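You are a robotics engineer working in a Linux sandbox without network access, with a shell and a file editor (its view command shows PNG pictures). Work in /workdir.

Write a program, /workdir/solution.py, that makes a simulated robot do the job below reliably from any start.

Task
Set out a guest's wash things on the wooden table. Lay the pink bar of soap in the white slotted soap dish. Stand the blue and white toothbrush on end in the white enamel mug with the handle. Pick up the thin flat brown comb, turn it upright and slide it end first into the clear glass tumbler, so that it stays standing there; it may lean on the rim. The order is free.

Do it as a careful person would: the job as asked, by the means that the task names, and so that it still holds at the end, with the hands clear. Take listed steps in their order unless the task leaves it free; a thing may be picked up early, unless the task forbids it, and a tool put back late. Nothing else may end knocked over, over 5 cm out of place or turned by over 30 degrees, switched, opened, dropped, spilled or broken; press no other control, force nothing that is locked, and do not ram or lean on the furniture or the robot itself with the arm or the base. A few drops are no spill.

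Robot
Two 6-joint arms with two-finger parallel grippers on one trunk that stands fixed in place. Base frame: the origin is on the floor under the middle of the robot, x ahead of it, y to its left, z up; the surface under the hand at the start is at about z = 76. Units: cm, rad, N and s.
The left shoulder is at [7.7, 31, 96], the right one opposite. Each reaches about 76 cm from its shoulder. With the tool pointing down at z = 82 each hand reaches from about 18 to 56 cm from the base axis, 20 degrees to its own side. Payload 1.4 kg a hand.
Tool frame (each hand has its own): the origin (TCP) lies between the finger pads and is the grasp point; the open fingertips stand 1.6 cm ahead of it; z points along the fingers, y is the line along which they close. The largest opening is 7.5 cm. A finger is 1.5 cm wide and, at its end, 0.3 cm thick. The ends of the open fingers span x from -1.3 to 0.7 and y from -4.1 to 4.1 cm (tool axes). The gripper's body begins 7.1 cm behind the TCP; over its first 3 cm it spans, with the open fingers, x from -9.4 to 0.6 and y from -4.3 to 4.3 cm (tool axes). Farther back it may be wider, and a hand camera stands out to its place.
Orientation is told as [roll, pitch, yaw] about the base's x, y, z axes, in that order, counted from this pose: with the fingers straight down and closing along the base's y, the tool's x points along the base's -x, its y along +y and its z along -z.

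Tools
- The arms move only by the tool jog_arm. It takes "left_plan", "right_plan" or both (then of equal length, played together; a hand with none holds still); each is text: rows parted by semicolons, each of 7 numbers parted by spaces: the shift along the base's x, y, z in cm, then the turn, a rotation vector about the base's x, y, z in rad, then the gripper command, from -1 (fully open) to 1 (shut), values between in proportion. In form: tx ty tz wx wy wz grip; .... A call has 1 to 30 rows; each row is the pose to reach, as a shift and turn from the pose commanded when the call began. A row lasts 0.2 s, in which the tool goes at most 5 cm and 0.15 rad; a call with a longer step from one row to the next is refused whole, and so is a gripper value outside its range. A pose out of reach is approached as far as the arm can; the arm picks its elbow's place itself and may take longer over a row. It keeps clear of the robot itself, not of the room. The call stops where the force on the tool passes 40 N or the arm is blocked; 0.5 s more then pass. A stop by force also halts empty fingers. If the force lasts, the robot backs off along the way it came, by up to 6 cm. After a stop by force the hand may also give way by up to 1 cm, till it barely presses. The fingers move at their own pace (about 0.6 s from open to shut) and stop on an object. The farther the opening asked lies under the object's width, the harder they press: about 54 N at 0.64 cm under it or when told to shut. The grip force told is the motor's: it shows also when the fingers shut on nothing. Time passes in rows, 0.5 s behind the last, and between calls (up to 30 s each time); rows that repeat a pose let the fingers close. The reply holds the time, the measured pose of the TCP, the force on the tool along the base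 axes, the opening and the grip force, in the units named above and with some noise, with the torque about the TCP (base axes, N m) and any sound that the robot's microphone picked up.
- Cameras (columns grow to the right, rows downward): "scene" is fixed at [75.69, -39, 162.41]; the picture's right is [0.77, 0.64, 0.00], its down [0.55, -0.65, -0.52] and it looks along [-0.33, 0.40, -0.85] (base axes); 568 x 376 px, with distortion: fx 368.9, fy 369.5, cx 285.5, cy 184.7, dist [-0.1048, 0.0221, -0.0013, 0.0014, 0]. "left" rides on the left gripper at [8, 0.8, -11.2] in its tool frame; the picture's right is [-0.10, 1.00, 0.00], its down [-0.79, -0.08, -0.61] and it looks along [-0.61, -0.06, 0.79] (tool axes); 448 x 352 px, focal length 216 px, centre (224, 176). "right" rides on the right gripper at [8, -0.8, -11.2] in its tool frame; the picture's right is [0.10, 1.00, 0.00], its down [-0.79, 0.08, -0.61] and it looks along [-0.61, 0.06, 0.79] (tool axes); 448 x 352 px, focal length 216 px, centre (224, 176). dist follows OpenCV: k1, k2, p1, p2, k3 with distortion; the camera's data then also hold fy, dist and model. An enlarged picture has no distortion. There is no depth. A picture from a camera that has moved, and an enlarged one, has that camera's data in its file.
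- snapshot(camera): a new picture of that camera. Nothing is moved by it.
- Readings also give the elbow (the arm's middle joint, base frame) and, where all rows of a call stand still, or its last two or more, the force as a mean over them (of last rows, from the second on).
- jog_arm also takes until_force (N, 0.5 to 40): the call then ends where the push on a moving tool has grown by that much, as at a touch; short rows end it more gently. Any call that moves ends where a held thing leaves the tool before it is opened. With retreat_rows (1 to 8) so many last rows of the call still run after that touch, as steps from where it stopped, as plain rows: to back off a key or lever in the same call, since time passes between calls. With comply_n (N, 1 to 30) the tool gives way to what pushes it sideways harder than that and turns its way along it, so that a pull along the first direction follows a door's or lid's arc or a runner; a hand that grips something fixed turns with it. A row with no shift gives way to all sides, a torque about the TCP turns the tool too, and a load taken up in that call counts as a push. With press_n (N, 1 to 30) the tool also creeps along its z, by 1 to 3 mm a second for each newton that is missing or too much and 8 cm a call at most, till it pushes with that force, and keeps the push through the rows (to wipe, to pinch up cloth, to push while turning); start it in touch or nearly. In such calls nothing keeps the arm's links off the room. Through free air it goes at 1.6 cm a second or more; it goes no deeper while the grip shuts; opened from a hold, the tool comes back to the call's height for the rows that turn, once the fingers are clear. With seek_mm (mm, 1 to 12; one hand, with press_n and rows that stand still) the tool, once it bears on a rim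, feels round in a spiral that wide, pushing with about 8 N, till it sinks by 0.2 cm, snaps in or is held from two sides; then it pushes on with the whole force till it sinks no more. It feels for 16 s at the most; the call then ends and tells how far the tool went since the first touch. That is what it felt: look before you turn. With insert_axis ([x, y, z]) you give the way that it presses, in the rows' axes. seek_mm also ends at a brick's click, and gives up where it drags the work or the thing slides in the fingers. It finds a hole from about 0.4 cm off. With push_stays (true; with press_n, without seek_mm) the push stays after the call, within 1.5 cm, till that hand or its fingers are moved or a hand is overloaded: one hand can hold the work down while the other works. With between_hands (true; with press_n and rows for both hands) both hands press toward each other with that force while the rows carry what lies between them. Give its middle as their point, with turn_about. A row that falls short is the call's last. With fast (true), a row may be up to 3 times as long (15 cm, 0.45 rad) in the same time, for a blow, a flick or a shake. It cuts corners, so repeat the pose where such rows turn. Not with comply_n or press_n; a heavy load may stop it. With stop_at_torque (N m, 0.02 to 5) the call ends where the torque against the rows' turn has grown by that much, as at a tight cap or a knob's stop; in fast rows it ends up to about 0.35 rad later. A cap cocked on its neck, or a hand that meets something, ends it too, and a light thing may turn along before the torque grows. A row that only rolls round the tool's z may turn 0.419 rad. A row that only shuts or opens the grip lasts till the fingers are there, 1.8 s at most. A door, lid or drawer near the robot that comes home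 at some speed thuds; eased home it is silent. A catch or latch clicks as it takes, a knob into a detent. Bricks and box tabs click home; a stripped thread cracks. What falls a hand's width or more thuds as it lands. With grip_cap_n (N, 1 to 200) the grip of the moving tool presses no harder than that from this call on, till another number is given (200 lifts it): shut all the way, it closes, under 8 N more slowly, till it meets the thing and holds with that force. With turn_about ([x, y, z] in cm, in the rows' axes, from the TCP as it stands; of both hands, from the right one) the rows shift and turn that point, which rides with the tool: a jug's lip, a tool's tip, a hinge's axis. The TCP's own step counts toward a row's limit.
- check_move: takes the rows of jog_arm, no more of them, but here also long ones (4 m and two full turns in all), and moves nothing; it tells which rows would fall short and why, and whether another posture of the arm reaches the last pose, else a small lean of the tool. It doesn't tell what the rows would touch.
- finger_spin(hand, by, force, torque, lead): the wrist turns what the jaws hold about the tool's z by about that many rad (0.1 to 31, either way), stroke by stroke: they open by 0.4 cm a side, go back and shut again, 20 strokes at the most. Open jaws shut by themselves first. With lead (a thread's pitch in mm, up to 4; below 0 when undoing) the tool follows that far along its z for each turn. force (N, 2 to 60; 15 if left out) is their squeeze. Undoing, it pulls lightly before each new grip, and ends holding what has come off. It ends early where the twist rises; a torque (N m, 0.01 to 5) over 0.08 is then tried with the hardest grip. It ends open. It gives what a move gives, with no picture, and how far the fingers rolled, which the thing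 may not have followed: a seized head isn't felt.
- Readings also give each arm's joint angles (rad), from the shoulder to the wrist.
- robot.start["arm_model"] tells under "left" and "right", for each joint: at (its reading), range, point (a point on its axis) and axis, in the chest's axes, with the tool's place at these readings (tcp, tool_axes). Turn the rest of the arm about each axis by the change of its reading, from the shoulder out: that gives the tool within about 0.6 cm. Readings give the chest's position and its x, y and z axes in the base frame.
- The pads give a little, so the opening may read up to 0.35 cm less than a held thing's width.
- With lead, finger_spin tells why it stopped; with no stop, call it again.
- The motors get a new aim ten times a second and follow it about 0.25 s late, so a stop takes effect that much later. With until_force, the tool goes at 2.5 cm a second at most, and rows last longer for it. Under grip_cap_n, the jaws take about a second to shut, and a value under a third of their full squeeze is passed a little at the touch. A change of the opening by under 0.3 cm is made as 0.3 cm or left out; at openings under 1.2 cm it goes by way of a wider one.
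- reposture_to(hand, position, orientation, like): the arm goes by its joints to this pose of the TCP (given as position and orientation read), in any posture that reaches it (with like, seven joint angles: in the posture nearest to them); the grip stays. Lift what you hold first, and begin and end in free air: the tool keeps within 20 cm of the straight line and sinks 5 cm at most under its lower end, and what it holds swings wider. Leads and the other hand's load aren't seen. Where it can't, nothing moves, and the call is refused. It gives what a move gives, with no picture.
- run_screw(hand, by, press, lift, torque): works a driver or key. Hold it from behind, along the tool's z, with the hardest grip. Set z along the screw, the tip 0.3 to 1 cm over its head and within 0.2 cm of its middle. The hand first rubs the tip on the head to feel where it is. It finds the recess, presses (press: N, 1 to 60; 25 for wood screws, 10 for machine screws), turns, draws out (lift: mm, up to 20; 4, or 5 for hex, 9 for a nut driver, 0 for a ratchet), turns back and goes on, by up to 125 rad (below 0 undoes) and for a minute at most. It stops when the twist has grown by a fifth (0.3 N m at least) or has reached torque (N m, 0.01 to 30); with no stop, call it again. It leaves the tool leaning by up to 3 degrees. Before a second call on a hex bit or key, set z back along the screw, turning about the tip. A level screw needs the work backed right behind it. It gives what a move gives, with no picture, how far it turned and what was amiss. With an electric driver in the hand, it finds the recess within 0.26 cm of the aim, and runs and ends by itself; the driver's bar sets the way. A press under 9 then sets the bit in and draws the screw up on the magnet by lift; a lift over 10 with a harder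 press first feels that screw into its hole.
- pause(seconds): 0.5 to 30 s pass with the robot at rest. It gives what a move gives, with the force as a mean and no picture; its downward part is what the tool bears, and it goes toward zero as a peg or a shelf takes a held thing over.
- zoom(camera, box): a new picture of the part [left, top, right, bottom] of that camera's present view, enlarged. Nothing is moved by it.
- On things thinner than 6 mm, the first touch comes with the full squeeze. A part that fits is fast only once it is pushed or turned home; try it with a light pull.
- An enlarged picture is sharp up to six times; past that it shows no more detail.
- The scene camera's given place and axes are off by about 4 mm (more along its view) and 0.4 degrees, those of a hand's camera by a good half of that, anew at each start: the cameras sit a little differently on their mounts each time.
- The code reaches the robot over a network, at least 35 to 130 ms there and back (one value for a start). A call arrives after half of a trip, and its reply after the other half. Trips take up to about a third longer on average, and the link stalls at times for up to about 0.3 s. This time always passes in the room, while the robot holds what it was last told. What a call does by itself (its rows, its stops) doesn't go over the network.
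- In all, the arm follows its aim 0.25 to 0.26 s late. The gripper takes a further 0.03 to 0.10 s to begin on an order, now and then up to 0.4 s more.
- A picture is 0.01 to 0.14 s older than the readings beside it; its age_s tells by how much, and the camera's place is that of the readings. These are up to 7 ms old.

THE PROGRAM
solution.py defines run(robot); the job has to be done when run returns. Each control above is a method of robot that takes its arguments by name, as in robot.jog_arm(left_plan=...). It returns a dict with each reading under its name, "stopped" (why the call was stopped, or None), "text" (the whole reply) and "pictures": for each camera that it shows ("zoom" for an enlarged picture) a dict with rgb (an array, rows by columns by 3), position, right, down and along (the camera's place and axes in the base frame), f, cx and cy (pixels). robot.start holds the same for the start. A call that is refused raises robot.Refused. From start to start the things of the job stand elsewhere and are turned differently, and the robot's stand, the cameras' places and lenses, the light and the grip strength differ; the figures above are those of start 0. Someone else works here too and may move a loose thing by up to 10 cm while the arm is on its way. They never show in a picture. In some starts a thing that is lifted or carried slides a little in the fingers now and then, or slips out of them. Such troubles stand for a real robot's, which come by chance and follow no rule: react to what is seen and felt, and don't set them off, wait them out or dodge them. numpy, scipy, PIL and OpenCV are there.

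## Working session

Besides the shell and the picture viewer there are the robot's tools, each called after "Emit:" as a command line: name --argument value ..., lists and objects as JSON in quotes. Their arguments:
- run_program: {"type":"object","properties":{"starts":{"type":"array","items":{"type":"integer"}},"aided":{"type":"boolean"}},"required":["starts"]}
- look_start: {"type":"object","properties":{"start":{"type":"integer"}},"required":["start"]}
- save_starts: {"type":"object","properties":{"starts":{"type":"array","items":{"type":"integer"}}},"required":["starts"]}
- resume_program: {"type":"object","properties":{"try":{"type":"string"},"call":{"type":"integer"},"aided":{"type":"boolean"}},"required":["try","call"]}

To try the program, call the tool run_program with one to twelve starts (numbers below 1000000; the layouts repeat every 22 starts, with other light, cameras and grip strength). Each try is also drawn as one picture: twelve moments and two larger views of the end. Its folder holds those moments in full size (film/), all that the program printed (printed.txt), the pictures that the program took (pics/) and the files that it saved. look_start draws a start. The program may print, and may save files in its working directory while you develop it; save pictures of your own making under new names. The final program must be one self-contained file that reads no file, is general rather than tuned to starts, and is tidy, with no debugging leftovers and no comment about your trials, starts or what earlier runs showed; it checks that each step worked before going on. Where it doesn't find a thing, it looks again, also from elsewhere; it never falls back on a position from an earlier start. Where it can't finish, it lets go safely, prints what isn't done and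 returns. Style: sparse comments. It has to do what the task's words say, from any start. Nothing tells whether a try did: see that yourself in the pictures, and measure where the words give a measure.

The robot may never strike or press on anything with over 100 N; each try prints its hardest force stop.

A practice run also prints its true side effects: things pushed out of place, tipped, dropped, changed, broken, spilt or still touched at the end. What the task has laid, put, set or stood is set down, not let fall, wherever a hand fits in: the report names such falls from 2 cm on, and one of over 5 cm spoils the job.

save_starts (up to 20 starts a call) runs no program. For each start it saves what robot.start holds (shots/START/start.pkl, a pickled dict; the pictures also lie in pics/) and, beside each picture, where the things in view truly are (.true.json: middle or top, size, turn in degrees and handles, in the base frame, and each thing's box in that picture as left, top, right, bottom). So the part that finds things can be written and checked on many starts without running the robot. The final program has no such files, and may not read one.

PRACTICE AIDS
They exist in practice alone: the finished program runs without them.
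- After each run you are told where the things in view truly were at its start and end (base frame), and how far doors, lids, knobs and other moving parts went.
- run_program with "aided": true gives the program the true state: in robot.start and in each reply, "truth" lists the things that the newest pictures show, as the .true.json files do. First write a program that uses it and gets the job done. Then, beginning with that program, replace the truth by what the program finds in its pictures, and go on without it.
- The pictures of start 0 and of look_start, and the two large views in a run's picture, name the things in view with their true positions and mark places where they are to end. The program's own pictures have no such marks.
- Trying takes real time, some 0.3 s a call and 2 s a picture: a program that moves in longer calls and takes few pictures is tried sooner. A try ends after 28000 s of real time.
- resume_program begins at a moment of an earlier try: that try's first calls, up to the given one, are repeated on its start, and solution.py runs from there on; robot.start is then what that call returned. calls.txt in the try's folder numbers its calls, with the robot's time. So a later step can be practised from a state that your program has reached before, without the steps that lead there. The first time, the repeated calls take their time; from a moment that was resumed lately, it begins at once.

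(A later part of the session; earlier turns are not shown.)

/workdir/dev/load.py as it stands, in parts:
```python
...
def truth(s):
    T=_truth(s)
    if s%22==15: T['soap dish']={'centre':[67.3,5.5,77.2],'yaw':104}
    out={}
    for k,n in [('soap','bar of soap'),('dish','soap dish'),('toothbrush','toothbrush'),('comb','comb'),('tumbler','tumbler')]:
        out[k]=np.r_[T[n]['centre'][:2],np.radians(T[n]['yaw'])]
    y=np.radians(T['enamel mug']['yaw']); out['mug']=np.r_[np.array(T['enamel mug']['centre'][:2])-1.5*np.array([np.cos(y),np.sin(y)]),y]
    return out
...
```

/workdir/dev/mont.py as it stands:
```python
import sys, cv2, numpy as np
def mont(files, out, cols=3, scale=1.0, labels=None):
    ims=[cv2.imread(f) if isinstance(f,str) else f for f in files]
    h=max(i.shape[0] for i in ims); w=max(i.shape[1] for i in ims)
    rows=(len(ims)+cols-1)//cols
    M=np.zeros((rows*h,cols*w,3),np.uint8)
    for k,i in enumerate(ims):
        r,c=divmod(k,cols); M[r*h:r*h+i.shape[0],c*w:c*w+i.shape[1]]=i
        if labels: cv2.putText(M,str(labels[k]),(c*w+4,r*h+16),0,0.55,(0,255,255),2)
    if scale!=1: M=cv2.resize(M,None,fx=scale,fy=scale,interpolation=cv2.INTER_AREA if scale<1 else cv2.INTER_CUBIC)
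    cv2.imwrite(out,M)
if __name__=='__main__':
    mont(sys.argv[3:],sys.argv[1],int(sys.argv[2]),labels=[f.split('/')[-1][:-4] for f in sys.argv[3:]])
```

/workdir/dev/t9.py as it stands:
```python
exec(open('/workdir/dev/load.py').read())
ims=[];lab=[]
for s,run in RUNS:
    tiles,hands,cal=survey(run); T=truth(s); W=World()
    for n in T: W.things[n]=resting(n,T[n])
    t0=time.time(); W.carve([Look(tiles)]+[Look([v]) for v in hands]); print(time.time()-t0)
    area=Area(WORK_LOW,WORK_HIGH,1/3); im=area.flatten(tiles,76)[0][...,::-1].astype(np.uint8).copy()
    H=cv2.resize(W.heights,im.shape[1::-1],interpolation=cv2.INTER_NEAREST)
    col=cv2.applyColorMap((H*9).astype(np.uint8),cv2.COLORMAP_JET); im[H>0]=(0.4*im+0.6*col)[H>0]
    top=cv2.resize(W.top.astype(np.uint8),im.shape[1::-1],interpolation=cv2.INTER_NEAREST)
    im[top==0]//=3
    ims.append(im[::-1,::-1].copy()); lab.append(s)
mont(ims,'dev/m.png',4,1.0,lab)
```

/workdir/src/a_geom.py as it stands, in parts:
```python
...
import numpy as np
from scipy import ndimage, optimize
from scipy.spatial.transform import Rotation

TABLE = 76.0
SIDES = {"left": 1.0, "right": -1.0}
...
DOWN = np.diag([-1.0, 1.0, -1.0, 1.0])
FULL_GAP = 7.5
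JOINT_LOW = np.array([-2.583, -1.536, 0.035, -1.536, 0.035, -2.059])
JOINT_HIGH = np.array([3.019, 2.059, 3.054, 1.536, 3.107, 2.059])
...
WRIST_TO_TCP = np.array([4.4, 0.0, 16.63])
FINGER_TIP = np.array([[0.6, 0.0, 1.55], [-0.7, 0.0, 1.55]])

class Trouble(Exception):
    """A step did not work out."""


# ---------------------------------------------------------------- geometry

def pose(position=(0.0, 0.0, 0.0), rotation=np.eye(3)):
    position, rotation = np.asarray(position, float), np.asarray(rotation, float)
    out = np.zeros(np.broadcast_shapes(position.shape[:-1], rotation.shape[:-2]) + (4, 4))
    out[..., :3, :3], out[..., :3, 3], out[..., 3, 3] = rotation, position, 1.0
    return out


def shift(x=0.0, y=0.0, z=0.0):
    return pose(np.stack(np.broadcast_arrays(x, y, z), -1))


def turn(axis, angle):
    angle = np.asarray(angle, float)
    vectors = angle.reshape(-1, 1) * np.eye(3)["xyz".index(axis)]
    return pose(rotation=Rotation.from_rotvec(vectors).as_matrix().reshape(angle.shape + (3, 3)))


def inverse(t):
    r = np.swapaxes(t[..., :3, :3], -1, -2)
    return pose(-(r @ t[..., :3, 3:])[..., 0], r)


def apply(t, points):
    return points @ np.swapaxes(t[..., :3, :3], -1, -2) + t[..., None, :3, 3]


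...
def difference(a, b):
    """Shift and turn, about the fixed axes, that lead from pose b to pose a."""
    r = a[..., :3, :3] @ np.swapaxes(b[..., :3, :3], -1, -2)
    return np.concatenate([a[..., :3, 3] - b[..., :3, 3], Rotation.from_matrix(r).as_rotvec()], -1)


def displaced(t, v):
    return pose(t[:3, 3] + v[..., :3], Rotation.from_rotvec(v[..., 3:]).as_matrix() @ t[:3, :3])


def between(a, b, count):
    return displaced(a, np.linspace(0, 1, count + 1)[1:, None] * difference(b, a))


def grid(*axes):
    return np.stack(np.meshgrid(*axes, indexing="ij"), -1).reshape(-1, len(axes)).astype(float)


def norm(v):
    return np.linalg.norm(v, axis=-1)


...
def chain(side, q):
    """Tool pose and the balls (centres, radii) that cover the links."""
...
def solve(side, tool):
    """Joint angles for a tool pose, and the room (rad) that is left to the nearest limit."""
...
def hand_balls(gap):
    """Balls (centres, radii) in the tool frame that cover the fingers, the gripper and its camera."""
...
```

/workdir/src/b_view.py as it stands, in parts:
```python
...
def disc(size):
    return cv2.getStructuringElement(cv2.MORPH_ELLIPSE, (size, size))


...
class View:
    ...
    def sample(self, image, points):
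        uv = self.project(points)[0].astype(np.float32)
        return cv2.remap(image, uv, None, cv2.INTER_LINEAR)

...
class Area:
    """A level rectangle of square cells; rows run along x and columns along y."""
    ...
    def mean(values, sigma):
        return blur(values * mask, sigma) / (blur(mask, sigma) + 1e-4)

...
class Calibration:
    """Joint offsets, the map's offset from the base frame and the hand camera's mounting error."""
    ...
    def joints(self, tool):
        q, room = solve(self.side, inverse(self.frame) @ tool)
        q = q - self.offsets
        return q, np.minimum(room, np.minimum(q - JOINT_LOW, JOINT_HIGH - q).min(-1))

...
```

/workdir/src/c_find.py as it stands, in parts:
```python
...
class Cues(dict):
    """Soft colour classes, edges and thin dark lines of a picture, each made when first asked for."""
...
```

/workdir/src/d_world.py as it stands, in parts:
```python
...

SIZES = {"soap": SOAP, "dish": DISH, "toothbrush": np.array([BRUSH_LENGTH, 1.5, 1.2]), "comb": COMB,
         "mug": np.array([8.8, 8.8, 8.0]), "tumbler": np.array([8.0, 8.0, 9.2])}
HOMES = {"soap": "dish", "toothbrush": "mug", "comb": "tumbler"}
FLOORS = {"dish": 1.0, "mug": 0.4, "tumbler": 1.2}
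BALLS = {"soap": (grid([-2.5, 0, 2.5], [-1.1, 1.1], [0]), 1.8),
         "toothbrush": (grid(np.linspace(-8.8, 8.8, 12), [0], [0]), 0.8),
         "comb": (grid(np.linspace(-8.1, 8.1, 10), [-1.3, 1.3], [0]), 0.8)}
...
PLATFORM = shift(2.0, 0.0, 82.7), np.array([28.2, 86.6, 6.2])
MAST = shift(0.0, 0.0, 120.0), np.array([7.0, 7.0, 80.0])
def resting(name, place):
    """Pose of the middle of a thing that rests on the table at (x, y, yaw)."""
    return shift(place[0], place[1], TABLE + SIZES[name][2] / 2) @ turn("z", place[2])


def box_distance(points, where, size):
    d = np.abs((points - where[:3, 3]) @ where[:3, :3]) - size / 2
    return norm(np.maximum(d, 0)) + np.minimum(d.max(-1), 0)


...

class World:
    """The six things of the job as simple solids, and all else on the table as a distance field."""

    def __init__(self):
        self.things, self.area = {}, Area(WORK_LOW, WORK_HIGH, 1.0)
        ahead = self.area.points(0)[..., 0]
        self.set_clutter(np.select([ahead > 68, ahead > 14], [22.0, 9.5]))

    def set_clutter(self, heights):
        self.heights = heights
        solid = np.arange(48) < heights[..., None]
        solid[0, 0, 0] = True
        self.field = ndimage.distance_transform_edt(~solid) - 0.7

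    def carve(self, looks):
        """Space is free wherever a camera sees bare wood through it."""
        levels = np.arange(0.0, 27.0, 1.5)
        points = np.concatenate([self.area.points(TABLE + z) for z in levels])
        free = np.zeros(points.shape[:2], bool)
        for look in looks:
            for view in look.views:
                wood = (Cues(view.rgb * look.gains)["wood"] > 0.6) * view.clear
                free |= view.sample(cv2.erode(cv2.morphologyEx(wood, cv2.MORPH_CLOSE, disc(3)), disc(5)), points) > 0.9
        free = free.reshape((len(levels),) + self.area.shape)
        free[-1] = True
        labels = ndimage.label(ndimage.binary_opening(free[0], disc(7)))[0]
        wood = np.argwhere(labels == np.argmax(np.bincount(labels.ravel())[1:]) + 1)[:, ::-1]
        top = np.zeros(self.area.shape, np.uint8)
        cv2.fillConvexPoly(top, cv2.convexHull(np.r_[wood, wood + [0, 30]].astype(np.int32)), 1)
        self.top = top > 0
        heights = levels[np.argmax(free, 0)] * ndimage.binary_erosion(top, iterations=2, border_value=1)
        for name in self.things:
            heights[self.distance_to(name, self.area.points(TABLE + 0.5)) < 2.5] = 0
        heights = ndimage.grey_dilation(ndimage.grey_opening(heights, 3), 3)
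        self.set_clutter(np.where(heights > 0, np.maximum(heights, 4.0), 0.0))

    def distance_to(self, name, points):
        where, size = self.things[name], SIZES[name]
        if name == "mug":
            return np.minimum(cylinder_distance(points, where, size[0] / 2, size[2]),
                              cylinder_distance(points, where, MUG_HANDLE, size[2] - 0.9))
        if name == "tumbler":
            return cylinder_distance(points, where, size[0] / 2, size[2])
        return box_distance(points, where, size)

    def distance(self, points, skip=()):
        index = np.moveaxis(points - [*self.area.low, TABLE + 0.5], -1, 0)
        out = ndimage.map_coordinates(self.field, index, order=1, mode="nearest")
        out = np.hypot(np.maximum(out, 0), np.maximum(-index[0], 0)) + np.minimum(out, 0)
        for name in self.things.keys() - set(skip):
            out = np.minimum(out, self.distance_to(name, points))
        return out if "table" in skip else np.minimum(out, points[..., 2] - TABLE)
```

View /workdir/dev/m.png

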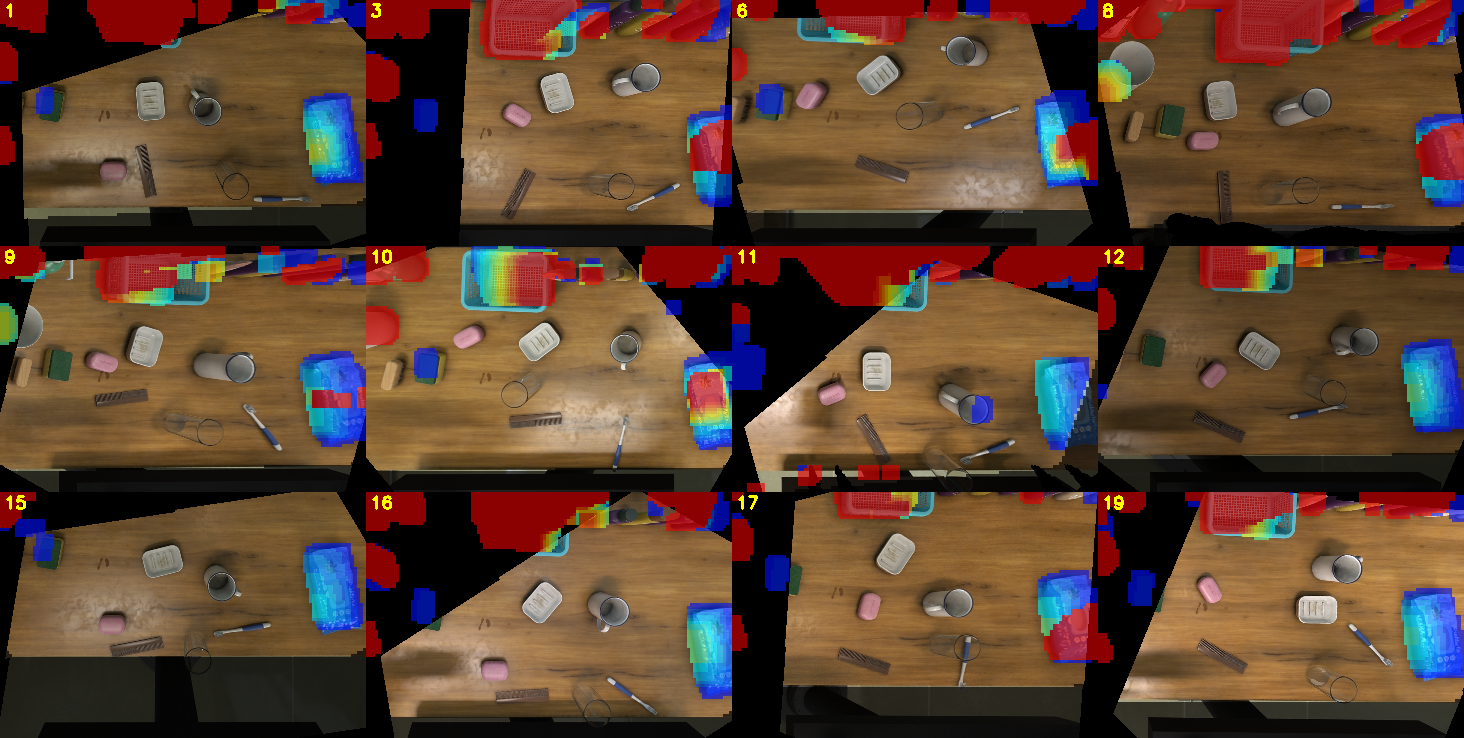

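```bash
cd /workdir && python - <<'EOF'
s=open('src/d_world.py').read()
a=s.index('class World'); b=s.index('    def distance_to')
s=s[:a]+'''class World:
    """The six things of the job as simple solids, and all else on the table as a distance field."""

    def __init__(self):
        self.things, self.area = {}, Area(WORK_LOW, WORK_HIGH, 1.0)
        ahead = self.area.points(0)[..., 0]
        self.heights = np.select([ahead > 68, ahead > 14], [22.0, 9.5])
        self.update()

    def update(self):
        for name in self.things:
            self.heights[self.distance_to(name, self.area.points(TABLE + 0.5)) < 3.0] = 0
        self.heights = ndimage.grey_opening(self.heights, 3)
        solid = np.arange(48) < self.heights[..., None]
        solid[0, 0, 0] = True
        self.field = ndimage.distance_transform_edt(~solid) - 1.0

    def carve(self, looks):
        """Space is free wherever a camera sees bare wood through it."""
        levels = np.arange(0.0, 27.0, 1.5)
        points = np.concatenate([self.area.points(TABLE + z) for z in levels])
        woods, seen = 0, 0
        for look in looks:
            masks = [cv2.morphologyEx((Cues(v.rgb * look.gains)["wood"] > 0.6) * v.clear, cv2.MORPH_CLOSE, disc(3))
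                     for v in look.views]
            woods += np.any([v.sample(cv2.erode(m, disc(5)), points) > 0.9 for v, m in zip(look.views, masks)], 0)
            seen += np.any([v.sample(v.clear, self.area.points(TABLE)) > 0.9 for v in look.views], 0)
        woods = woods.reshape((len(levels),) + self.area.shape)
        woods[-1] = 1
        labels = ndimage.label(ndimage.binary_opening(woods[0], disc(7)))[0]
        wood = np.argwhere(labels == np.argmax(np.bincount(labels.ravel())[1:]) + 1)[:, ::-1]
        top = np.zeros(self.area.shape, np.uint8)
        cv2.fillConvexPoly(top, cv2.convexHull(np.r_[wood, wood + [0, 30]].astype(np.int32)), 1)
        self.top = ndimage.binary_erosion(top, iterations=2, border_value=1) & (self.area.points(0)[..., 0] > 18)
        self.heights = np.maximum(levels[np.argmax(woods > 0, 0)], 4.0 * (woods[0] < 0.3 * seen)) * self.top
        self.update()

'''+s[b:]
open('src/d_world.py','w').write(s)
EOF
python dev/t9.py | tail -1
cat > src/e_arm.py <<'EOF'

# ---------------------------------------------------------------- moving the arms

PARK = np.array([-1.45, -0.15, 1.85, 1.2, np.pi / 2, 0.0])
JOINT_COST = np.array([1.0, 1.0, 0.8, 0.5, 0.5, 0.3])
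ROW_LIMIT = 30


class Arm:
    def __init__(self, rig, name):
        self.rig, self.name, self.side = rig, name, SIDES[name]
        self.calibration = Calibration(self.side)
        self.aim, self.opening = self.read(), self.gap
        self.load = None  # name and pose in the tool frame of the thing that is held

    def read(self):
        position, angles = (self.rig.reading[f"{self.name}_{key}"] for key in ("position", "orientation"))
        return pose(position, Rotation.from_euler("xyz", angles).as_matrix()) @ DOWN

    @property
    def q(self):
        return solve(self.side, self.read())[0]

    @property
    def tool(self):
        return self.calibration.tool(self.q)

    @property
    def gap(self):
        return self.rig.reading[self.name + "_finger_gap"]

    def balls(self, q, gap):
        """Tool pose, centres and radii in the map; the links come first."""
        tool, links, link_radii = chain(self.side, q + self.calibration.offsets)
        hand, hand_radii = hand_balls(gap)
        frame = self.calibration.frame
        return frame @ tool, apply(frame, np.concatenate([links, apply(tool, hand)], -2)), np.r_[link_radii, hand_radii]

    def clearance(self, q, gap, load=None, skip=()):
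        """Free space round each ball of the arm and of its load."""
        tool, centres, radii = self.balls(q, gap)
        if load:
            points, radius = BALLS[load[0]]
            centres = np.concatenate([centres, apply(tool @ load[1], points)], -2)
            radii, skip = np.r_[radii, np.full(len(points), radius)], (*skip, load[0])
        free = self.rig.world.distance(centres, skip)
        for where, size in (PLATFORM, MAST):
            free = np.minimum(free, box_distance(centres, self.calibration.frame @ where, size))
        other = self.rig.other(self)
        _, theirs, their_radii = other.balls(other.q, other.gap)
        some = np.r_[:LINK_BALLS, LINK_BALLS:len(theirs):5, -4]
        free = np.minimum(free, ball_distance(centres, theirs[some], their_radii[some] + 1.5))
        free[..., 13:] = np.minimum(free[..., 13:], ball_distance(centres[..., 13:, :], centres[..., :6, :], radii[:6]))
        free[..., LINK_BALLS:] = np.minimum(free[..., LINK_BALLS:], ball_distance(
            centres[..., LINK_BALLS:, :], centres[..., 6:11, :], radii[6:11]))
        free[..., :2] = np.inf
        return free - radii

    def route(self, goal, margin=2.5):
        """Joint angles that lead to the goal through free space, or None."""
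        def clearance(q):
            return self.clearance(q, max(self.gap, self.opening), self.load)

        start = self.q
        needed = np.minimum(margin, clearance(np.array([start, goal])).min(0) - 0.15)
        random = np.random.default_rng(0)
        for count, spread in ((0, 0.0), (120, 0.3), (250, 0.7)):
            vias = start + random.random((count, 1)) * (goal - start)
            vias += random.normal(size=(count, 6)) * random.uniform(0.3, 1.2, (count, 1)) * spread
            vias = vias[solve(self.side, chain(self.side, vias)[0])[1] > 0.05] if count else vias
            vias = vias[((vias > JOINT_LOW) & (vias < JOINT_HIGH)).all(1)]
            nodes = np.vstack([start, goal, vias[(clearance(vias) > needed).all(1)] if count else vias])
            costs, tested = norm((nodes[:, None] - nodes) * JOINT_COST) + 0.05, {}
            while len(tested) < 400:
                before = csgraph.dijkstra(costs, indices=1, return_predecessors=True)[1]
                if before[0] < 0:
                    break
                legs = [(0, before[0])]
                while legs[-1][1] != 1:
                    legs.append((legs[-1][1], before[legs[-1][1]]))
                for i, j in legs:
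                    if (i, j) not in tested:
                        tested[i, j] = np.linspace(nodes[i], nodes[j], int(costs[i, j] / 0.02) + 3)[1:]
                        if (clearance(tested[i, j]) < needed).any():
                            costs[i, j] = costs[j, i] = np.inf
                            break
                else:
                    return np.concatenate([tested[leg] for leg in legs])
        return None

    def send(self, poses, **options):
        """One call of jog_arm through poses as the motors read them; tells whether it ran through."""
        rows = np.c_[difference(np.asarray(poses), self.aim), np.full(len(poses), 1 - 2 * self.opening / FULL_GAP)]
        plan = ";".join(" ".join(f"{value:.4f}" for value in row) for row in rows)
        reply = self.rig.call("jog_arm", **{self.name + "_plan": plan}, **options)
        went = not reply["stopped"] and "out of reach" not in reply["text"]
        self.aim = poses[-1] if went and "press_n" not in options else self.read()
        return went

    def follow(self, path, step):
        """Run along dense joint angles, by about step cm a row, with a soft start and stop."""
        poses = np.concatenate([[self.aim], chain(self.side, path)[0]])
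        moves = difference(poses[1:], poses[:-1])
        way = np.r_[0, np.cumsum(np.maximum(norm(moves[:, :3]) / step, norm(moves[:, 3:]) / min(0.045 * step, 0.135)) + 1e-6)]
        rows = []
        for at in np.r_[np.linspace(0.4, way[-1] - 0.4, int(way[-1]) + 2) if way[-1] > 1 else [], way[-1]]:
            k = min(np.searchsorted(way, at, "right") - 1, len(moves) - 1)
            rows.append(displaced(poses[k], moves[k] * (at - way[k]) / (way[k + 1] - way[k])))
        for first in range(0, len(rows), ROW_LIMIT):
            if not self.send(rows[first:first + ROW_LIMIT]):
                raise Stopped(f"the {self.name} arm was stopped: {self.rig.reading['stopped'] or 'out of reach'}")

    def travel(self, goal):
        path = self.route(goal)
        path = self.route(goal, 1.0) if path is None else path
        if path is None:
            raise Trouble(f"there is no free way for the {self.name} arm")
        self.follow(path, 2.8 if self.load else 4.2)

    def line(self, *targets, step=1.5):
        """Move the tool straight through the targets."""
        corners = [self.tool, *targets]
        poses = np.concatenate([between(a, b, int(norm(difference(a, b)) / 0.5) + 1) for a, b in zip(corners, corners[1:])])
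        path, room = self.calibration.joints(poses)
        if room.min() < -0.02:
            raise Trouble(f"the {self.name} arm does not reach there")
        self.follow(path, step)

    def settle(self, target, within=0.12, rounds=4):
        """Make up for friction and sag until the readings show the target."""
        wanted = chain(self.side, self.calibration.joints(target)[0])[0]
        for _ in range(rounds):
            error = np.clip(difference(wanted, self.read()), -np.repeat([1.5, 0.06], 3), np.repeat([1.5, 0.06], 3))
            if norm(error[:3]) < within and norm(error[3:]) < 0.07 * within:
                break
            self.send([displaced(self.aim, error)] * 2)

    def set_fingers(self, opening, **options):
        self.opening = float(np.clip(opening, 0.0, FULL_GAP))
        self.send([self.aim] * 3, **options)


class Rig:
    def __init__(self, robot):
        self.robot, self.reading, self.world = robot, robot.start, World()
        self.arms = [Arm(self, name) for name in SIDES]

    def other(self, arm):
        return self.arms[arm is self.arms[0]]

    def call(self, tool, **arguments):
        reply = getattr(self.robot, tool)(**arguments)
        if "left_position" in reply:
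            self.reading = reply
        return reply

EOF
python - <<'EOF'
s=open('/workdir/src/a_geom.py').read()
s=s.replace("from scipy import ndimage, optimize\n","from scipy import ndimage, optimize\nfrom scipy.sparse import csgraph\n")
s=s.replace('''    """A step did not work out."""
''','''    """A step did not work out."""


class Stopped(Trouble):
    """A move ended early."""
''')
s=s.replace("FINGER_TIP = ","LINK_BALLS = 17\nFINGER_TIP = ")
open('/workdir/src/a_geom.py','w').write(s)
s=open('/workdir/src/d_world.py').read()
s=s.replace('''class World:''','''def ball_distance(points, centres, radii):
    square = (points ** 2).sum(-1)[..., None] + (centres ** 2).sum(-1)[..., None, :] - 2 * points @ np.swapaxes(centres, -1, -2)
    return (np.sqrt(np.maximum(square, 0)) - radii).min(-1)


class World:''')
open('/workdir/src/d_world.py','w').write(s)
EOF
cat > dev/t10.py <<'EOF'
exec(open('/workdir/dev/load.py').read())
class R: pass
for s in range(22):
    r=R(); r.start=pickle.load(open(f'/workdir/shots/{s}/start.pkl','rb')); g=Rig(r); o=''
    for a in g.arms:
        t0=time.time(); c=a.clearance(a.q,7.5); p=a.route(PARK)
        o+=' | %s clr %.1f (%d) park %.1f  %s %.2fs'%(a.tool[:3,3],c.min(),c.argmin(),a.clearance(PARK,7.5).min(),None if p is None else len(p),time.time()-t0)
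        if s==11 and p is not None: print(chain(a.side,p[::8])[0][:,:3,3])
    print(s,o)
EOF
python dev/t10.py
```

```text
0.2133324146270752
0  | [27.39 45.15 96.13] clr 8.1 (19) park 6.6  53 0.01s | [ 37.19 -23.04  96.35] clr 8.3 (17) park 6.6  91 0.01s
1  | [31.38 10.38 96.35] clr 8.3 (19) park 6.6  110 0.01s | [ 28.72 -16.93 100.53] clr 7.8 (69) park 6.6  100 0.01s
2  | [30.72 38.07 96.32] clr 7.7 (67) park 6.6  65 0.01s | [ 31.15 -33.01  99.39] clr 6.5 (67) park 6.6  73 0.01s
3  | [29.53 41.14 96.11] clr 8.1 (17) park 6.6  60 0.01s | [ 33.49 -21.1   96.33] clr 8.3 (17) park 6.6  92 0.01s
4  | [28.18 43.41 96.13] clr 8.1 (17) park 6.6  55 0.01s | [ 34.01 -19.99  96.34] clr 8.3 (17) park 6.6  94 0.01s
5  | [28.   44.04 96.24] clr 8.2 (19) park 6.6  55 0.01s | [ 34.86 -23.84  96.31] clr 8.3 (19) park 6.6  89 0.01s
6  | [26.77 45.96 96.27] clr 8.2 (19) park 6.6  51 0.01s | [ 29.23 -15.82  98.99] clr 8.2 (69) park 6.6  102 0.01s
7  | [ 30.77  12.86 100.64] clr 5.5 (13) park 6.6  107 0.01s | [26.33 -6.59 96.4 ] clr 5.5 (13) park 6.6  117 0.01s
8  | [34.83 18.63 96.37] clr 8.4 (18) park 6.6  97 0.01s | [32.14 -8.52 96.41] clr 8.4 (19) park 6.6  112 0.01s
9  | [24.58 48.31 99.2 ] clr 8.7 (69) park 6.6  47 0.01s | [ 31.31 -11.64  96.37] clr 8.4 (18) park 6.6  108 0.01s
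10  | [27.35 44.67 98.57] clr 8.5 (69) park 6.6  53 0.01s | [ 33.31 -20.83  96.34] clr 8.3 (19) park 6.6  93 0.01s
[[ 25.21  31.31  88.3 ]
 [ 27.47  31.39  91.09]
 [ 27.23  33.9   92.03]
 [ 26.73  36.38  92.95]
 [ 25.99  38.81  93.86]
 [ 24.99  41.18  94.74]
 [ 23.74  43.45  95.6 ]
 [ 22.25  45.6   96.42]
 [ 20.51  47.61  97.22]
 [ 18.54  49.45  97.97]
 [ 16.34  51.09  98.69]
 [ 13.94  52.5   99.37]
 [ 11.36  53.65 100.  ]]
[[ 24.96 -31.23  88.02]
 [ 27.25 -31.32  90.8 ]
 [ 27.03 -33.81  91.77]
 [ 26.56 -36.28  92.73]
 [ 25.84 -38.7   93.67]
 [ 24.87 -41.06  94.58]
 [ 23.64 -43.34  95.46]
 [ 22.17 -45.5   96.32]
 [ 20.45 -47.52  97.13]
 [ 18.5  -49.37  97.91]
 [ 16.32 -51.03  98.65]
 [ 13.93 -52.46  99.34]
 [ 11.36 -53.63  99.99]]
11  | [24.91 31.32 87.98] clr -0.6 (17) park 6.6  104 0.12s | [ 24.65 -31.24  87.7 ] clr -0.9 (18) park 6.6  104 0.11s
12  | [ 26.1  46.8 100.9] clr 8.0 (69) park 6.6  51 0.01s | [ 31.75 -10.    96.37] clr 8.3 (17) park 6.6  110 0.01s
13  | [24.18 48.57 96.1 ] clr 8.1 (17) park 6.6  45 0.01s | [31.76 -9.99 96.39] clr 8.4 (19) park 6.6  110 0.01s
14  | [27.35 45.25 96.21] clr 8.2 (19) park 6.6  53 0.01s | [ 30.92 -12.23  96.36] clr 8.3 (19) park 6.6  107 0.01s
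15  | [26.22 46.59 96.14] clr 8.1 (19) park 6.6  50 0.01s | [ 31.05 -12.02  99.42] clr 8.1 (69) park 6.6  108 0.01s
16  | [27.01  4.51 96.37] clr 8.4 (17) park 6.6  120 0.01s | [ 32.12 -22.96  96.34] clr 7.9 (67) park 6.6  89 0.01s
17  | [26.05 47.09 96.21] clr 8.2 (19) park 6.6  49 0.01s | [31.68 -9.54 96.31] clr 8.3 (20) park 6.6  111 0.01s
18  | [26.97 45.02 96.3 ] clr 8.3 (19) park 6.6  52 0.01s | [ 30.46 -13.77  96.35] clr 8.3 (18) park 6.6  105 0.01s
19  | [ 27.78  44.1  101.05] clr 7.7 (69) park 6.6  56 0.01s | [ 29.01 -16.38 100.93] clr 7.6 (69) park 6.6  102 0.01s
20  | [29.15 42.02 96.12] clr 8.1 (19) park 6.6  58 0.01s | [ 30.96 -24.32  99.48] clr 6.8 (67) park 6.6  87 0.01s
21  | [25.2  47.58 96.3 ] clr 8.3 (19) park 6.6  48 0.01s | [32.38 -8.26 96.39] clr 8.4 (18) park 6.6  113 0.01s
```

View /workdir/dev/m.png

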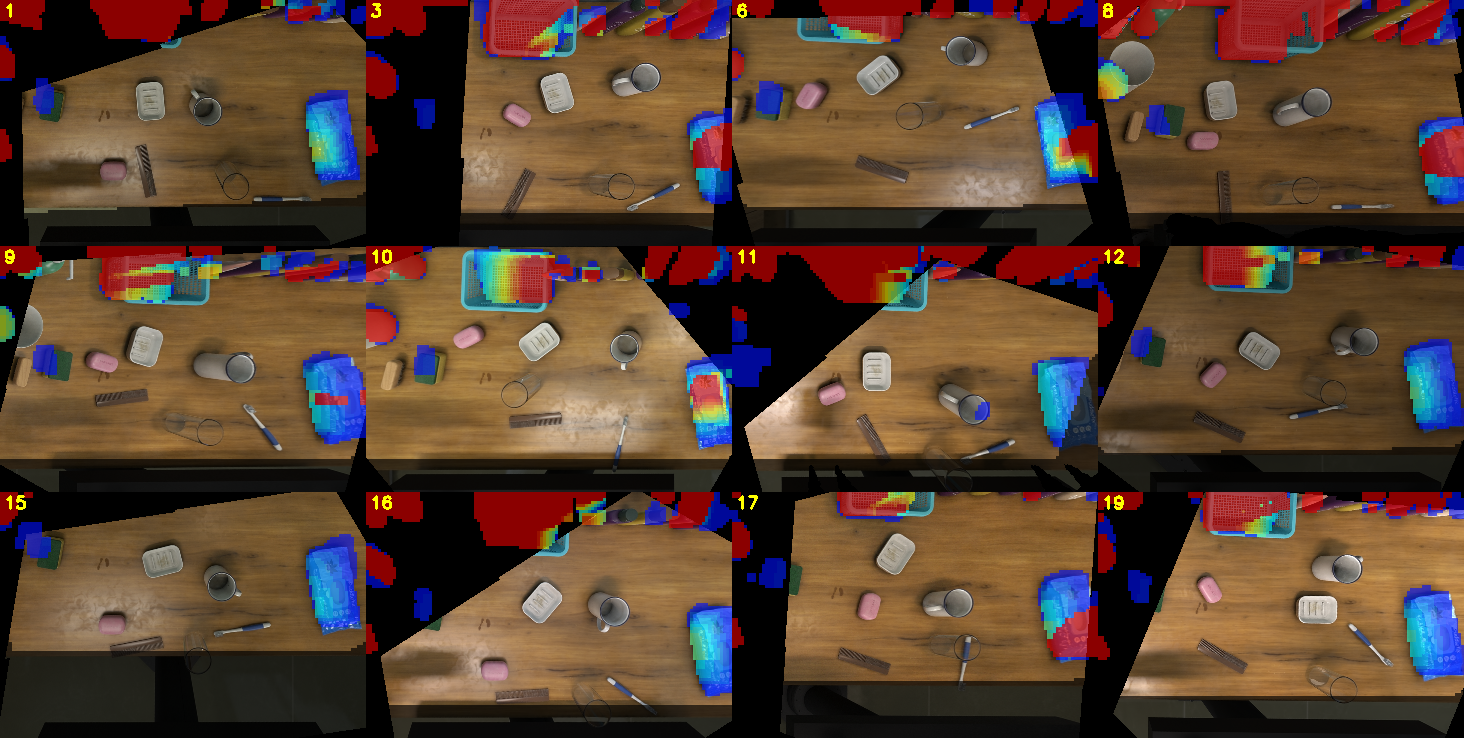

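```bash
cd /workdir && python - <<'EOF'
s=open('src/e_arm.py').read()
a=s.index('    def clearance'); b=s.index('        for where, size in (PLATFORM')
s=s[:a]+'''    def clearance(self, q, gap, load=None, touch=()):
        """Free space round each ball of the arm and its load; fingertips and load may meet what is in touch."""
        tool, centres, radii = self.balls(q, gap)
        world, bulky = self.rig.world, np.flatnonzero(radii > 1.0)
        if load:
            points, radius = BALLS[load[0]]
            centres = np.concatenate([centres, apply(tool @ load[1], points)], -2)
            radii = np.r_[radii, np.full(len(points), radius)]
        skip = load[:1] if load else ()
        free = world.distance(centres, (*skip, *touch))
        for name in touch:
            free[..., bulky] = np.minimum(free[..., bulky], world.distance_to(name, centres[..., bulky, :]) + 0.5)
'''+s[b:]
open('src/e_arm.py','w').write(s)
s=open('src/d_world.py').read()
s=s.replace('''        where, size = self.things[name], SIZES[name]
''','''        if name == "table":
            return points[..., 2] - TABLE
        where, size = self.things[name], SIZES[name]
''')
s=s.replace('''        for name in self.things.keys() - set(skip):
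            out = np.minimum(out, self.distance_to(name, points))
        return out if "table" in skip else np.minimum(out, points[..., 2] - TABLE)
''','''        for name in {"table", *self.things} - set(skip):
            out = np.minimum(out, self.distance_to(name, points))
        return out
''')
open('src/d_world.py','w').write(s)
EOF
cat > src/f_plan.py <<'EOF'

# ---------------------------------------------------------------- choosing grips and ways to set down

OPENINGS = {"soap": 7.5, "toothbrush": 4.0, "comb": 6.8}
RELEASES = {"soap": 6.7, "toothbrush": 4.0, "comb": 6.0}
TILTS = {"toothbrush": 19.0, "comb": 15.0}
APPROACH = 7.0
HALF_TURN = turn("z", np.pi)


def raised(t, height):
    return shift(z=height) @ t


def grips(name):
    """Tool poses in the thing's frame and their costs. A long thing is to stand on its -x end."""
    leans = [-32, -24, -12, 0, 12, 24, 35, 45]
    alongs = {"soap": [0, -1, 1], "toothbrush": [2.2, 3.5], "comb": [5.2, 6.5]}[name]
    flip, lean, along, roll = grid([0, np.pi], np.radians(leans), alongs, [0, -0.12, 0.12] if name == "soap" else [0]).T
    tool = turn("z", flip) @ turn("x", roll) @ turn("y", -lean) @ DOWN
    if name == "soap":
        tool = shift(along) @ tool @ shift(0.1, 0.0, -0.7)
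        return tool, 1.2 * lean ** 2 + 0.4 * abs(along) + 6 * abs(roll)
    tips = apply(tool, FINGER_TIP)
    tool = shift(along - tips[..., 0].mean(1), 0.0, -SIZES[name][2] / 2 - tips[..., 2].min(1)) @ tool
    return tool, (2.0 if name == "comb" else 0.7) * np.maximum(lean, 0) + 0.2 * (along - alongs[0])


def rests(name, home):
    """Poses of a thing in its home and their costs."""
    floor = shift(*home[:2, 3], TABLE + FLOORS[HOMES[name]])
    if name == "soap":
        flip, skew, nod = grid([0, np.pi], [0, -0.1, 0.1], [0, -0.1, 0.1]).T
        poses = floor @ shift(z=SOAP[2] / 2 + 2.5 * abs(nod)) @ pose(rotation=home[:3, :3])
        return poses @ turn("z", flip + skew) @ turn("y", nod), 8 * abs(skew) + 5 * abs(nod)
    heading, share = grid(np.arange(36) * np.pi / 18, [1.0, 0.5, 0.0]).T
    upright = turn("y", np.radians(share * TILTS[name] - 90))
    return floor @ shift(z=0.25) @ turn("z", heading) @ upright @ shift(SIZES[name][0] / 2), 1.5 * (1 - share)


def hover_height(name):
    return SIZES[HOMES[name]][2] - FLOORS[HOMES[name]] + 2.5


def withdrawn(name, tool):
    return raised(tool, 5.0) if name == "soap" else raised(tool @ shift(z=-6.0), 1.0)


def effort(arm, poses, gap, load=None, touch=()):
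    """Cost of each series of tool poses, infinite where it cannot be done, and the joints at its start."""
    q, room = arm.calibration.joints(np.stack(poses, -3))
    room = room.min(-1)
    cost, usable = np.full(room.shape, np.inf), room > 0.04
    if usable.any():
        held = load and (load[0], np.broadcast_to(load[1], room.shape + (4, 4))[usable][:, None])
        free = arm.clearance(q[usable], gap, held, touch).min((-2, -1))
        cost[usable] = np.where(free > 0.3, 0.1 / room[usable] + 1.5 / np.maximum(free, 0.3) ** 1.5, np.inf)
    return cost, q[..., 0, :]


def pick_options(arm, name):
    """Grips on a thing where it lies: their poses in its frame, costs and joints."""
    where = arm.rig.world.things[name]
    holds, costs = grips(name)
    frames = np.repeat([where, where @ HALF_TURN][:1 + (name == "comb")], len(holds), 0)
    holds, costs = np.resize(holds, frames.shape), np.resize(costs, len(frames))
    tools = frames @ holds
    cost, q = effort(arm, [raised(tools, h) for h in (APPROACH, 3.0, 0.0)], OPENINGS[name], touch=("table", name))
    usable = np.isfinite(cost)
    return frames[usable], holds[usable], (costs + cost)[usable], q[usable]


def place_options(arm, name, holds, starts):
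    """For each grip: the cheapest pose of the thing in its home, and the cost."""
    poses, costs = rests(name, arm.rig.world.things[HOMES[name]])
    tools, height = poses @ holds[:, None], hover_height(name)
    series = [raised(tools, height), raised(tools, height / 2), tools, withdrawn(name, tools)]
    cost, q = effort(arm, series[:3], SIZES[name][1], (name, inverse(holds)[:, None]), ("table", HOMES[name]))
    usable = np.isfinite(cost)
    cost[usable] += 0.3 * effort(arm, [series[3][usable]], RELEASES[name], touch=(name,))[0]
    cost += costs + 0.35 * norm((q - starts[:, None]) * JOINT_COST)
    return poses[np.argmin(cost, 1)], cost.min(1)


def plan(rig, name):
    """All workable ways to take a thing home, best first, as (cost, arm, frame of the thing, grip)."""
    ways = []
    for arm in rig.arms:
        frames, holds, costs, q = pick_options(arm, name)
        if len(holds):
            costs = costs + place_options(arm, name, holds, q)[1] + 0.1 * norm((q - arm.q) * JOINT_COST)
            ways += [way for way in zip(costs, [arm] * len(holds), frames, holds) if np.isfinite(way[0])]
    return sorted(ways, key=lambda way: way[0])

EOF
cat > dev/t11.py <<'EOF'
exec(open('/workdir/dev/load.py').read())
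class R: pass
def fake(s):
    r=R(); r.start=dict(pickle.load(open(f'/workdir/shots/{s}/start.pkl','rb')))
    for h in SIDES:
        t=chain(SIDES[h],PARK)[0]; r.start[h+'_position']=t[:3,3]; r.start[h+'_orientation']=Rotation.from_matrix((t@DOWN)[:3,:3]).as_euler('xyz')
    g=Rig(r); g.world.heights*=0; T=truth(s)
    for n in T: g.world.things[n]=resting(n,T[n])
    g.world.update(); return g
def describe(name,hold):
    z=hold[:3,2]; flip=hold[1,1]<0
    return 'flip%d lean%4.0f roll%3.0f'%(flip,np.degrees(np.arctan2(z[0]*(-1 if flip else 1),-z[2])),np.degrees(np.arcsin(z[1])))
if __name__=='__main__':
  for s in range(22):
    g=fake(s); o='%2d'%s
    for n in HOMES:
        t0=time.time(); w=plan(g,n)
        if not w: o+=' | %-45s'%(n+' NONE'); continue
        c,arm,fr,hold=w[0]
        rest=place_options(arm,n,hold[None],arm.calibration.joints(fr@hold)[0][None])[0][0]
        o+=' | %3d %.1f %s %s dn%3.0f %.1fs'%(len(w),c,arm.name[0],describe(n,hold),np.degrees(np.arccos(-(rest@hold)[2,2])),time.time()-t0)
        g.world.things[n]=rest
    print(o)
EOF
python dev/t11.py
```

```text
 0 |  12 2.8 l flip0 lean  45 roll  0 dn 45 0.1s |  16 1.1 r flip0 lean -12 roll  0 dn 59 0.3s |  10 1.2 l flip0 lean   0 roll  0 dn 75 0.1s
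 1 |  57 2.0 l flip0 lean  24 roll  0 dn 24 0.2s |  12 1.7 r flip0 lean -12 roll  0 dn 59 0.2s |  11 1.1 l flip0 lean   0 roll  0 dn 75 0.2s
 2 |  26 2.1 l flip0 lean  35 roll  0 dn 35 0.1s |  10 1.1 r flip0 lean -12 roll  0 dn 59 0.2s |  16 1.8 r flip0 lean -12 roll  0 dn 63 0.1s
 3 |  27 2.4 r flip1 lean  45 roll  0 dn 45 0.1s |   2 5.6 r flip1 lean  12 roll  0 dn 59 0.0s |  26 1.1 l flip0 lean   0 roll  0 dn 75 0.4s
 4 | soap NONE                                     |  10 1.4 r flip0 lean -12 roll  0 dn 59 0.1s |  13 1.3 l flip0 lean   0 roll  0 dn 75 0.2s
 5 |   9 4.2 l flip1 lean  35 roll  6 dn 36 0.0s |   2 4.7 r flip1 lean  12 roll  0 dn 59 0.0s |  25 1.2 l flip0 lean -12 roll  0 dn 63 0.3s
 6 |  16 2.6 l flip1 lean  45 roll  0 dn 45 0.1s |   6 1.7 r flip0 lean   0 roll  0 dn 71 0.1s |  32 1.1 l flip0 lean   0 roll  0 dn 75 0.4s
 7 |  61 2.0 l flip0 lean  24 roll  0 dn 24 0.2s |   2 2.8 r flip0 lean  12 roll  0 dn 83 0.1s |  25 1.2 l flip0 lean -12 roll  0 dn 63 0.3s
 8 |  68 1.9 l flip1 lean  24 roll  0 dn 24 0.3s |  14 1.9 r flip0 lean -12 roll  0 dn 59 0.2s |  14 1.2 l flip0 lean -12 roll  0 dn 63 0.2s
 9 |  54 1.6 l flip0 lean  24 roll  0 dn 24 0.2s |   8 1.1 r flip0 lean -12 roll  0 dn 59 0.2s |  29 1.2 l flip0 lean -12 roll  0 dn 63 0.3s
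10 |  20 2.4 l flip1 lean  35 roll  0 dn 35 0.1s |   8 1.1 r flip0 lean -12 roll  0 dn 59 0.2s |  32 1.4 l flip0 lean   0 roll  0 dn 75 0.3s
11 |  61 1.4 l flip1 lean  12 roll  0 dn 12 0.3s | toothbrush NONE                               |  12 1.9 l flip0 lean -12 roll  0 dn 63 0.2s
12 |  27 2.6 l flip1 lean   0 roll -7 dn  7 0.1s |  12 1.4 r flip0 lean -24 roll  0 dn 47 0.2s |  38 1.1 l flip0 lean   0 roll  0 dn 75 0.5s
13 |  35 2.6 l flip1 lean   0 roll -7 dn  7 0.1s |  11 1.3 r flip0 lean -12 roll  0 dn 59 0.2s |   9 1.2 l flip0 lean   0 roll  0 dn 75 0.2s
14 |  17 2.6 l flip0 lean  45 roll  0 dn 45 0.1s |  18 1.3 r flip0 lean -12 roll  0 dn 59 0.2s |  29 1.1 l flip0 lean   0 roll  0 dn 75 0.4s
15 | soap NONE                                     |   3 2.6 r flip0 lean  12 roll  0 dn 83 0.1s |  20 1.6 l flip0 lean -24 roll  0 dn 51 0.3s
16 |  40 2.0 l flip0 lean  24 roll  0 dn 24 0.2s | toothbrush NONE                               |   2 8.7 l flip0 lean   0 roll  0 dn 75 0.1s
17 |  10 3.5 l flip0 lean  45 roll  0 dn 51 0.0s |   2 6.2 r flip1 lean  12 roll  0 dn 59 0.0s |  41 1.1 l flip0 lean   0 roll  0 dn 75 0.7s
18 |   2 6.3 l flip1 lean  45 roll -5 dn 51 0.0s |   4 1.7 r flip0 lean   0 roll  0 dn 71 0.1s |  20 1.3 l flip0 lean   0 roll  0 dn 75 0.3s
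19 |  14 3.5 l flip1 lean  45 roll  0 dn 51 0.0s |   4 3.2 r flip0 lean -24 roll  0 dn 57 0.0s |  42 1.0 l flip0 lean -12 roll  0 dn 63 0.5s
20 |  23 3.2 l flip0 lean  35 roll  0 dn 41 0.1s |  10 1.2 r flip0 lean -12 roll  0 dn 59 0.2s |  21 1.8 l flip0 lean -12 roll  0 dn 63 0.2s
21 |  55 2.4 l flip1 lean -12 roll -0 dn 12 0.2s |   8 1.2 r flip0 lean -12 roll  0 dn 59 0.2s |  10 1.2 l flip0 lean   0 roll  0 dn 75 0.2s
```

```bash
cd /workdir && cat > dev/t12.py <<'EOF'
__name__='x'
exec(open('/workdir/dev/t11.py').read())
for s,n in [(4,'soap'),(15,'soap'),(18,'soap'),(11,'toothbrush'),(16,'toothbrush'),(3,'toothbrush'),(16,'comb')]:
    g=fake(s); T=truth(s); print(s,n,{k:np.round(v*[1,1,57.3]).astype(int).tolist() for k,v in T.items()})
    for arm in g.arms:
        fr,holds,c,q=pick_options(arm,n)
        print('  ',arm.name,'pick',sorted(set(describe(n,h)[:14].replace(' lean','') for h in holds)))
        H=grips(n)[0]; pc=place_options(arm,n,H,np.zeros((len(H),6)))[1]
        print('  ',arm.name,'place',sorted(set(describe(n,h)[:14].replace(' lean','') for h in H[np.isfinite(pc)])))
EOF
python dev/t12.py
```

```text
4 soap {'soap': [53, 17, -142], 'dish': [59, 0, -137], 'toothbrush': [32, -29, -51], 'comb': [36, 9, 0], 'tumbler': [43, -14, 94], 'mug': [67, -21, 35]}
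   left pick ['flip0 -24', 'flip0 -32', 'flip1  -0', 'flip1  12', 'flip1  24', 'flip1  35', 'flip1  45']
   left place []
   right pick ['flip1  45']
   right place ['flip0  24', 'flip0  35', 'flip0  45', 'flip1  24', 'flip1  35', 'flip1  45']
15 soap {'soap': [46, 22, -90], 'dish': [67, 6, 104], 'toothbrush': [44, -21, 100], 'comb': [38, 14, -79], 'tumbler': [40, -5, 3], 'mug': [61, -12, -116]}
   left pick ['flip0   0', 'flip0  12', 'flip0  24', 'flip0  35', 'flip0  45', 'flip0 -12', 'flip0 -24', 'flip0 -32', 'flip1   0', 'flip1  -0', 'flip1  12', 'flip1  24', 'flip1  35', 'flip1 -12', 'flip1 -24', 'flip1 -32']
   left place []
   right pick ['flip1  45']
   right place []
18 soap {'soap': [56, 22, 105], 'dish': [61, 0, 87], 'toothbrush': [50, -31, 53], 'comb': [41, 12, 22], 'tumbler': [50, -7, -89], 'mug': [66, -14, -138]}
   left pick ['flip0   0', 'flip0  12', 'flip0 -12', 'flip0 -24', 'flip0 -32', 'flip1   0', 'flip1  12', 'flip1  24', 'flip1  35', 'flip1  45']
   left place ['flip0  45', 'flip0 -32', 'flip1  45', 'flip1 -32']
   right pick []
   right place []
11 toothbrush {'soap': [42, 27, 112], 'dish': [49, 12, 180], 'toothbrush': [22, -25, 111], 'comb': [25, 12, 29], 'tumbler': [20, -7, -93], 'mug': [40, -13, 65]}
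   left pick []
   left place ['flip0   0', 'flip0  12', 'flip0 -12', 'flip0 -24', 'flip0 -32', 'flip1  12', 'flip1  24', 'flip1  35', 'flip1  45']
   right pick ['flip0  35', 'flip1  -0', 'flip1 -12', 'flip1 -24', 'flip1 -32']
   right place ['flip0   0', 'flip0  12', 'flip0 -12', 'flip0 -24', 'flip0 -32', 'flip1  12', 'flip1  24', 'flip1  35', 'flip1  45']
16 toothbrush {'soap': [31, 17, -90], 'dish': [54, 2, -41], 'toothbrush': [23, -28, -126], 'comb': [22, 8, 94], 'tumbler': [23, -12, -72], 'mug': [52, -18, 160]}
   left pick []
   left place ['flip0   0', 'flip0  12', 'flip0 -12', 'flip0 -24', 'flip0 -32']
   right pick ['flip1  -0', 'flip1 -12', 'flip1 -24', 'flip1 -32']
   right place ['flip0   0', 'flip0  12', 'flip0 -12', 'flip0 -24', 'flip0 -32', 'flip1  12', 'flip1  24', 'flip1  35', 'flip1  45']
3 toothbrush {'soap': [52, 10, -121], 'dish': [59, -2, 16], 'toothbrush': [25, -35, 116], 'comb': [26, 9, 152], 'tumbler': [29, -17, 10], 'mug': [62, -26, 95]}
   left pick []
   left place []
   right pick ['flip1  -0', 'flip1  12', 'flip1 -12', 'flip1 -24', 'flip1 -32']
   right place ['flip0   0', 'flip0  12', 'flip0 -12', 'flip0 -24', 'flip0 -32', 'flip1  12', 'flip1  24', 'flip1  35']
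16 comb {'soap': [31, 17, -90], 'dish': [54, 2, -41], 'toothbrush': [23, -28, -126], 'comb': [22, 8, 94], 'tumbler': [23, -12, -72], 'mug': [52, -18, 160]}
   left pick ['flip0   0', 'flip0  12']
   left place ['flip0   0', 'flip0  12', 'flip0 -12', 'flip0 -24', 'flip0 -32', 'flip1  -0', 'flip1  12', 'flip1  24', 'flip1  35', 'flip1  45']
   right pick []
   right place ['flip0   0', 'flip0 -12', 'flip0 -24', 'flip0 -32', 'flip1  -0', 'flip1  12', 'flip1  24', 'flip1  35', 'flip1  45']
```

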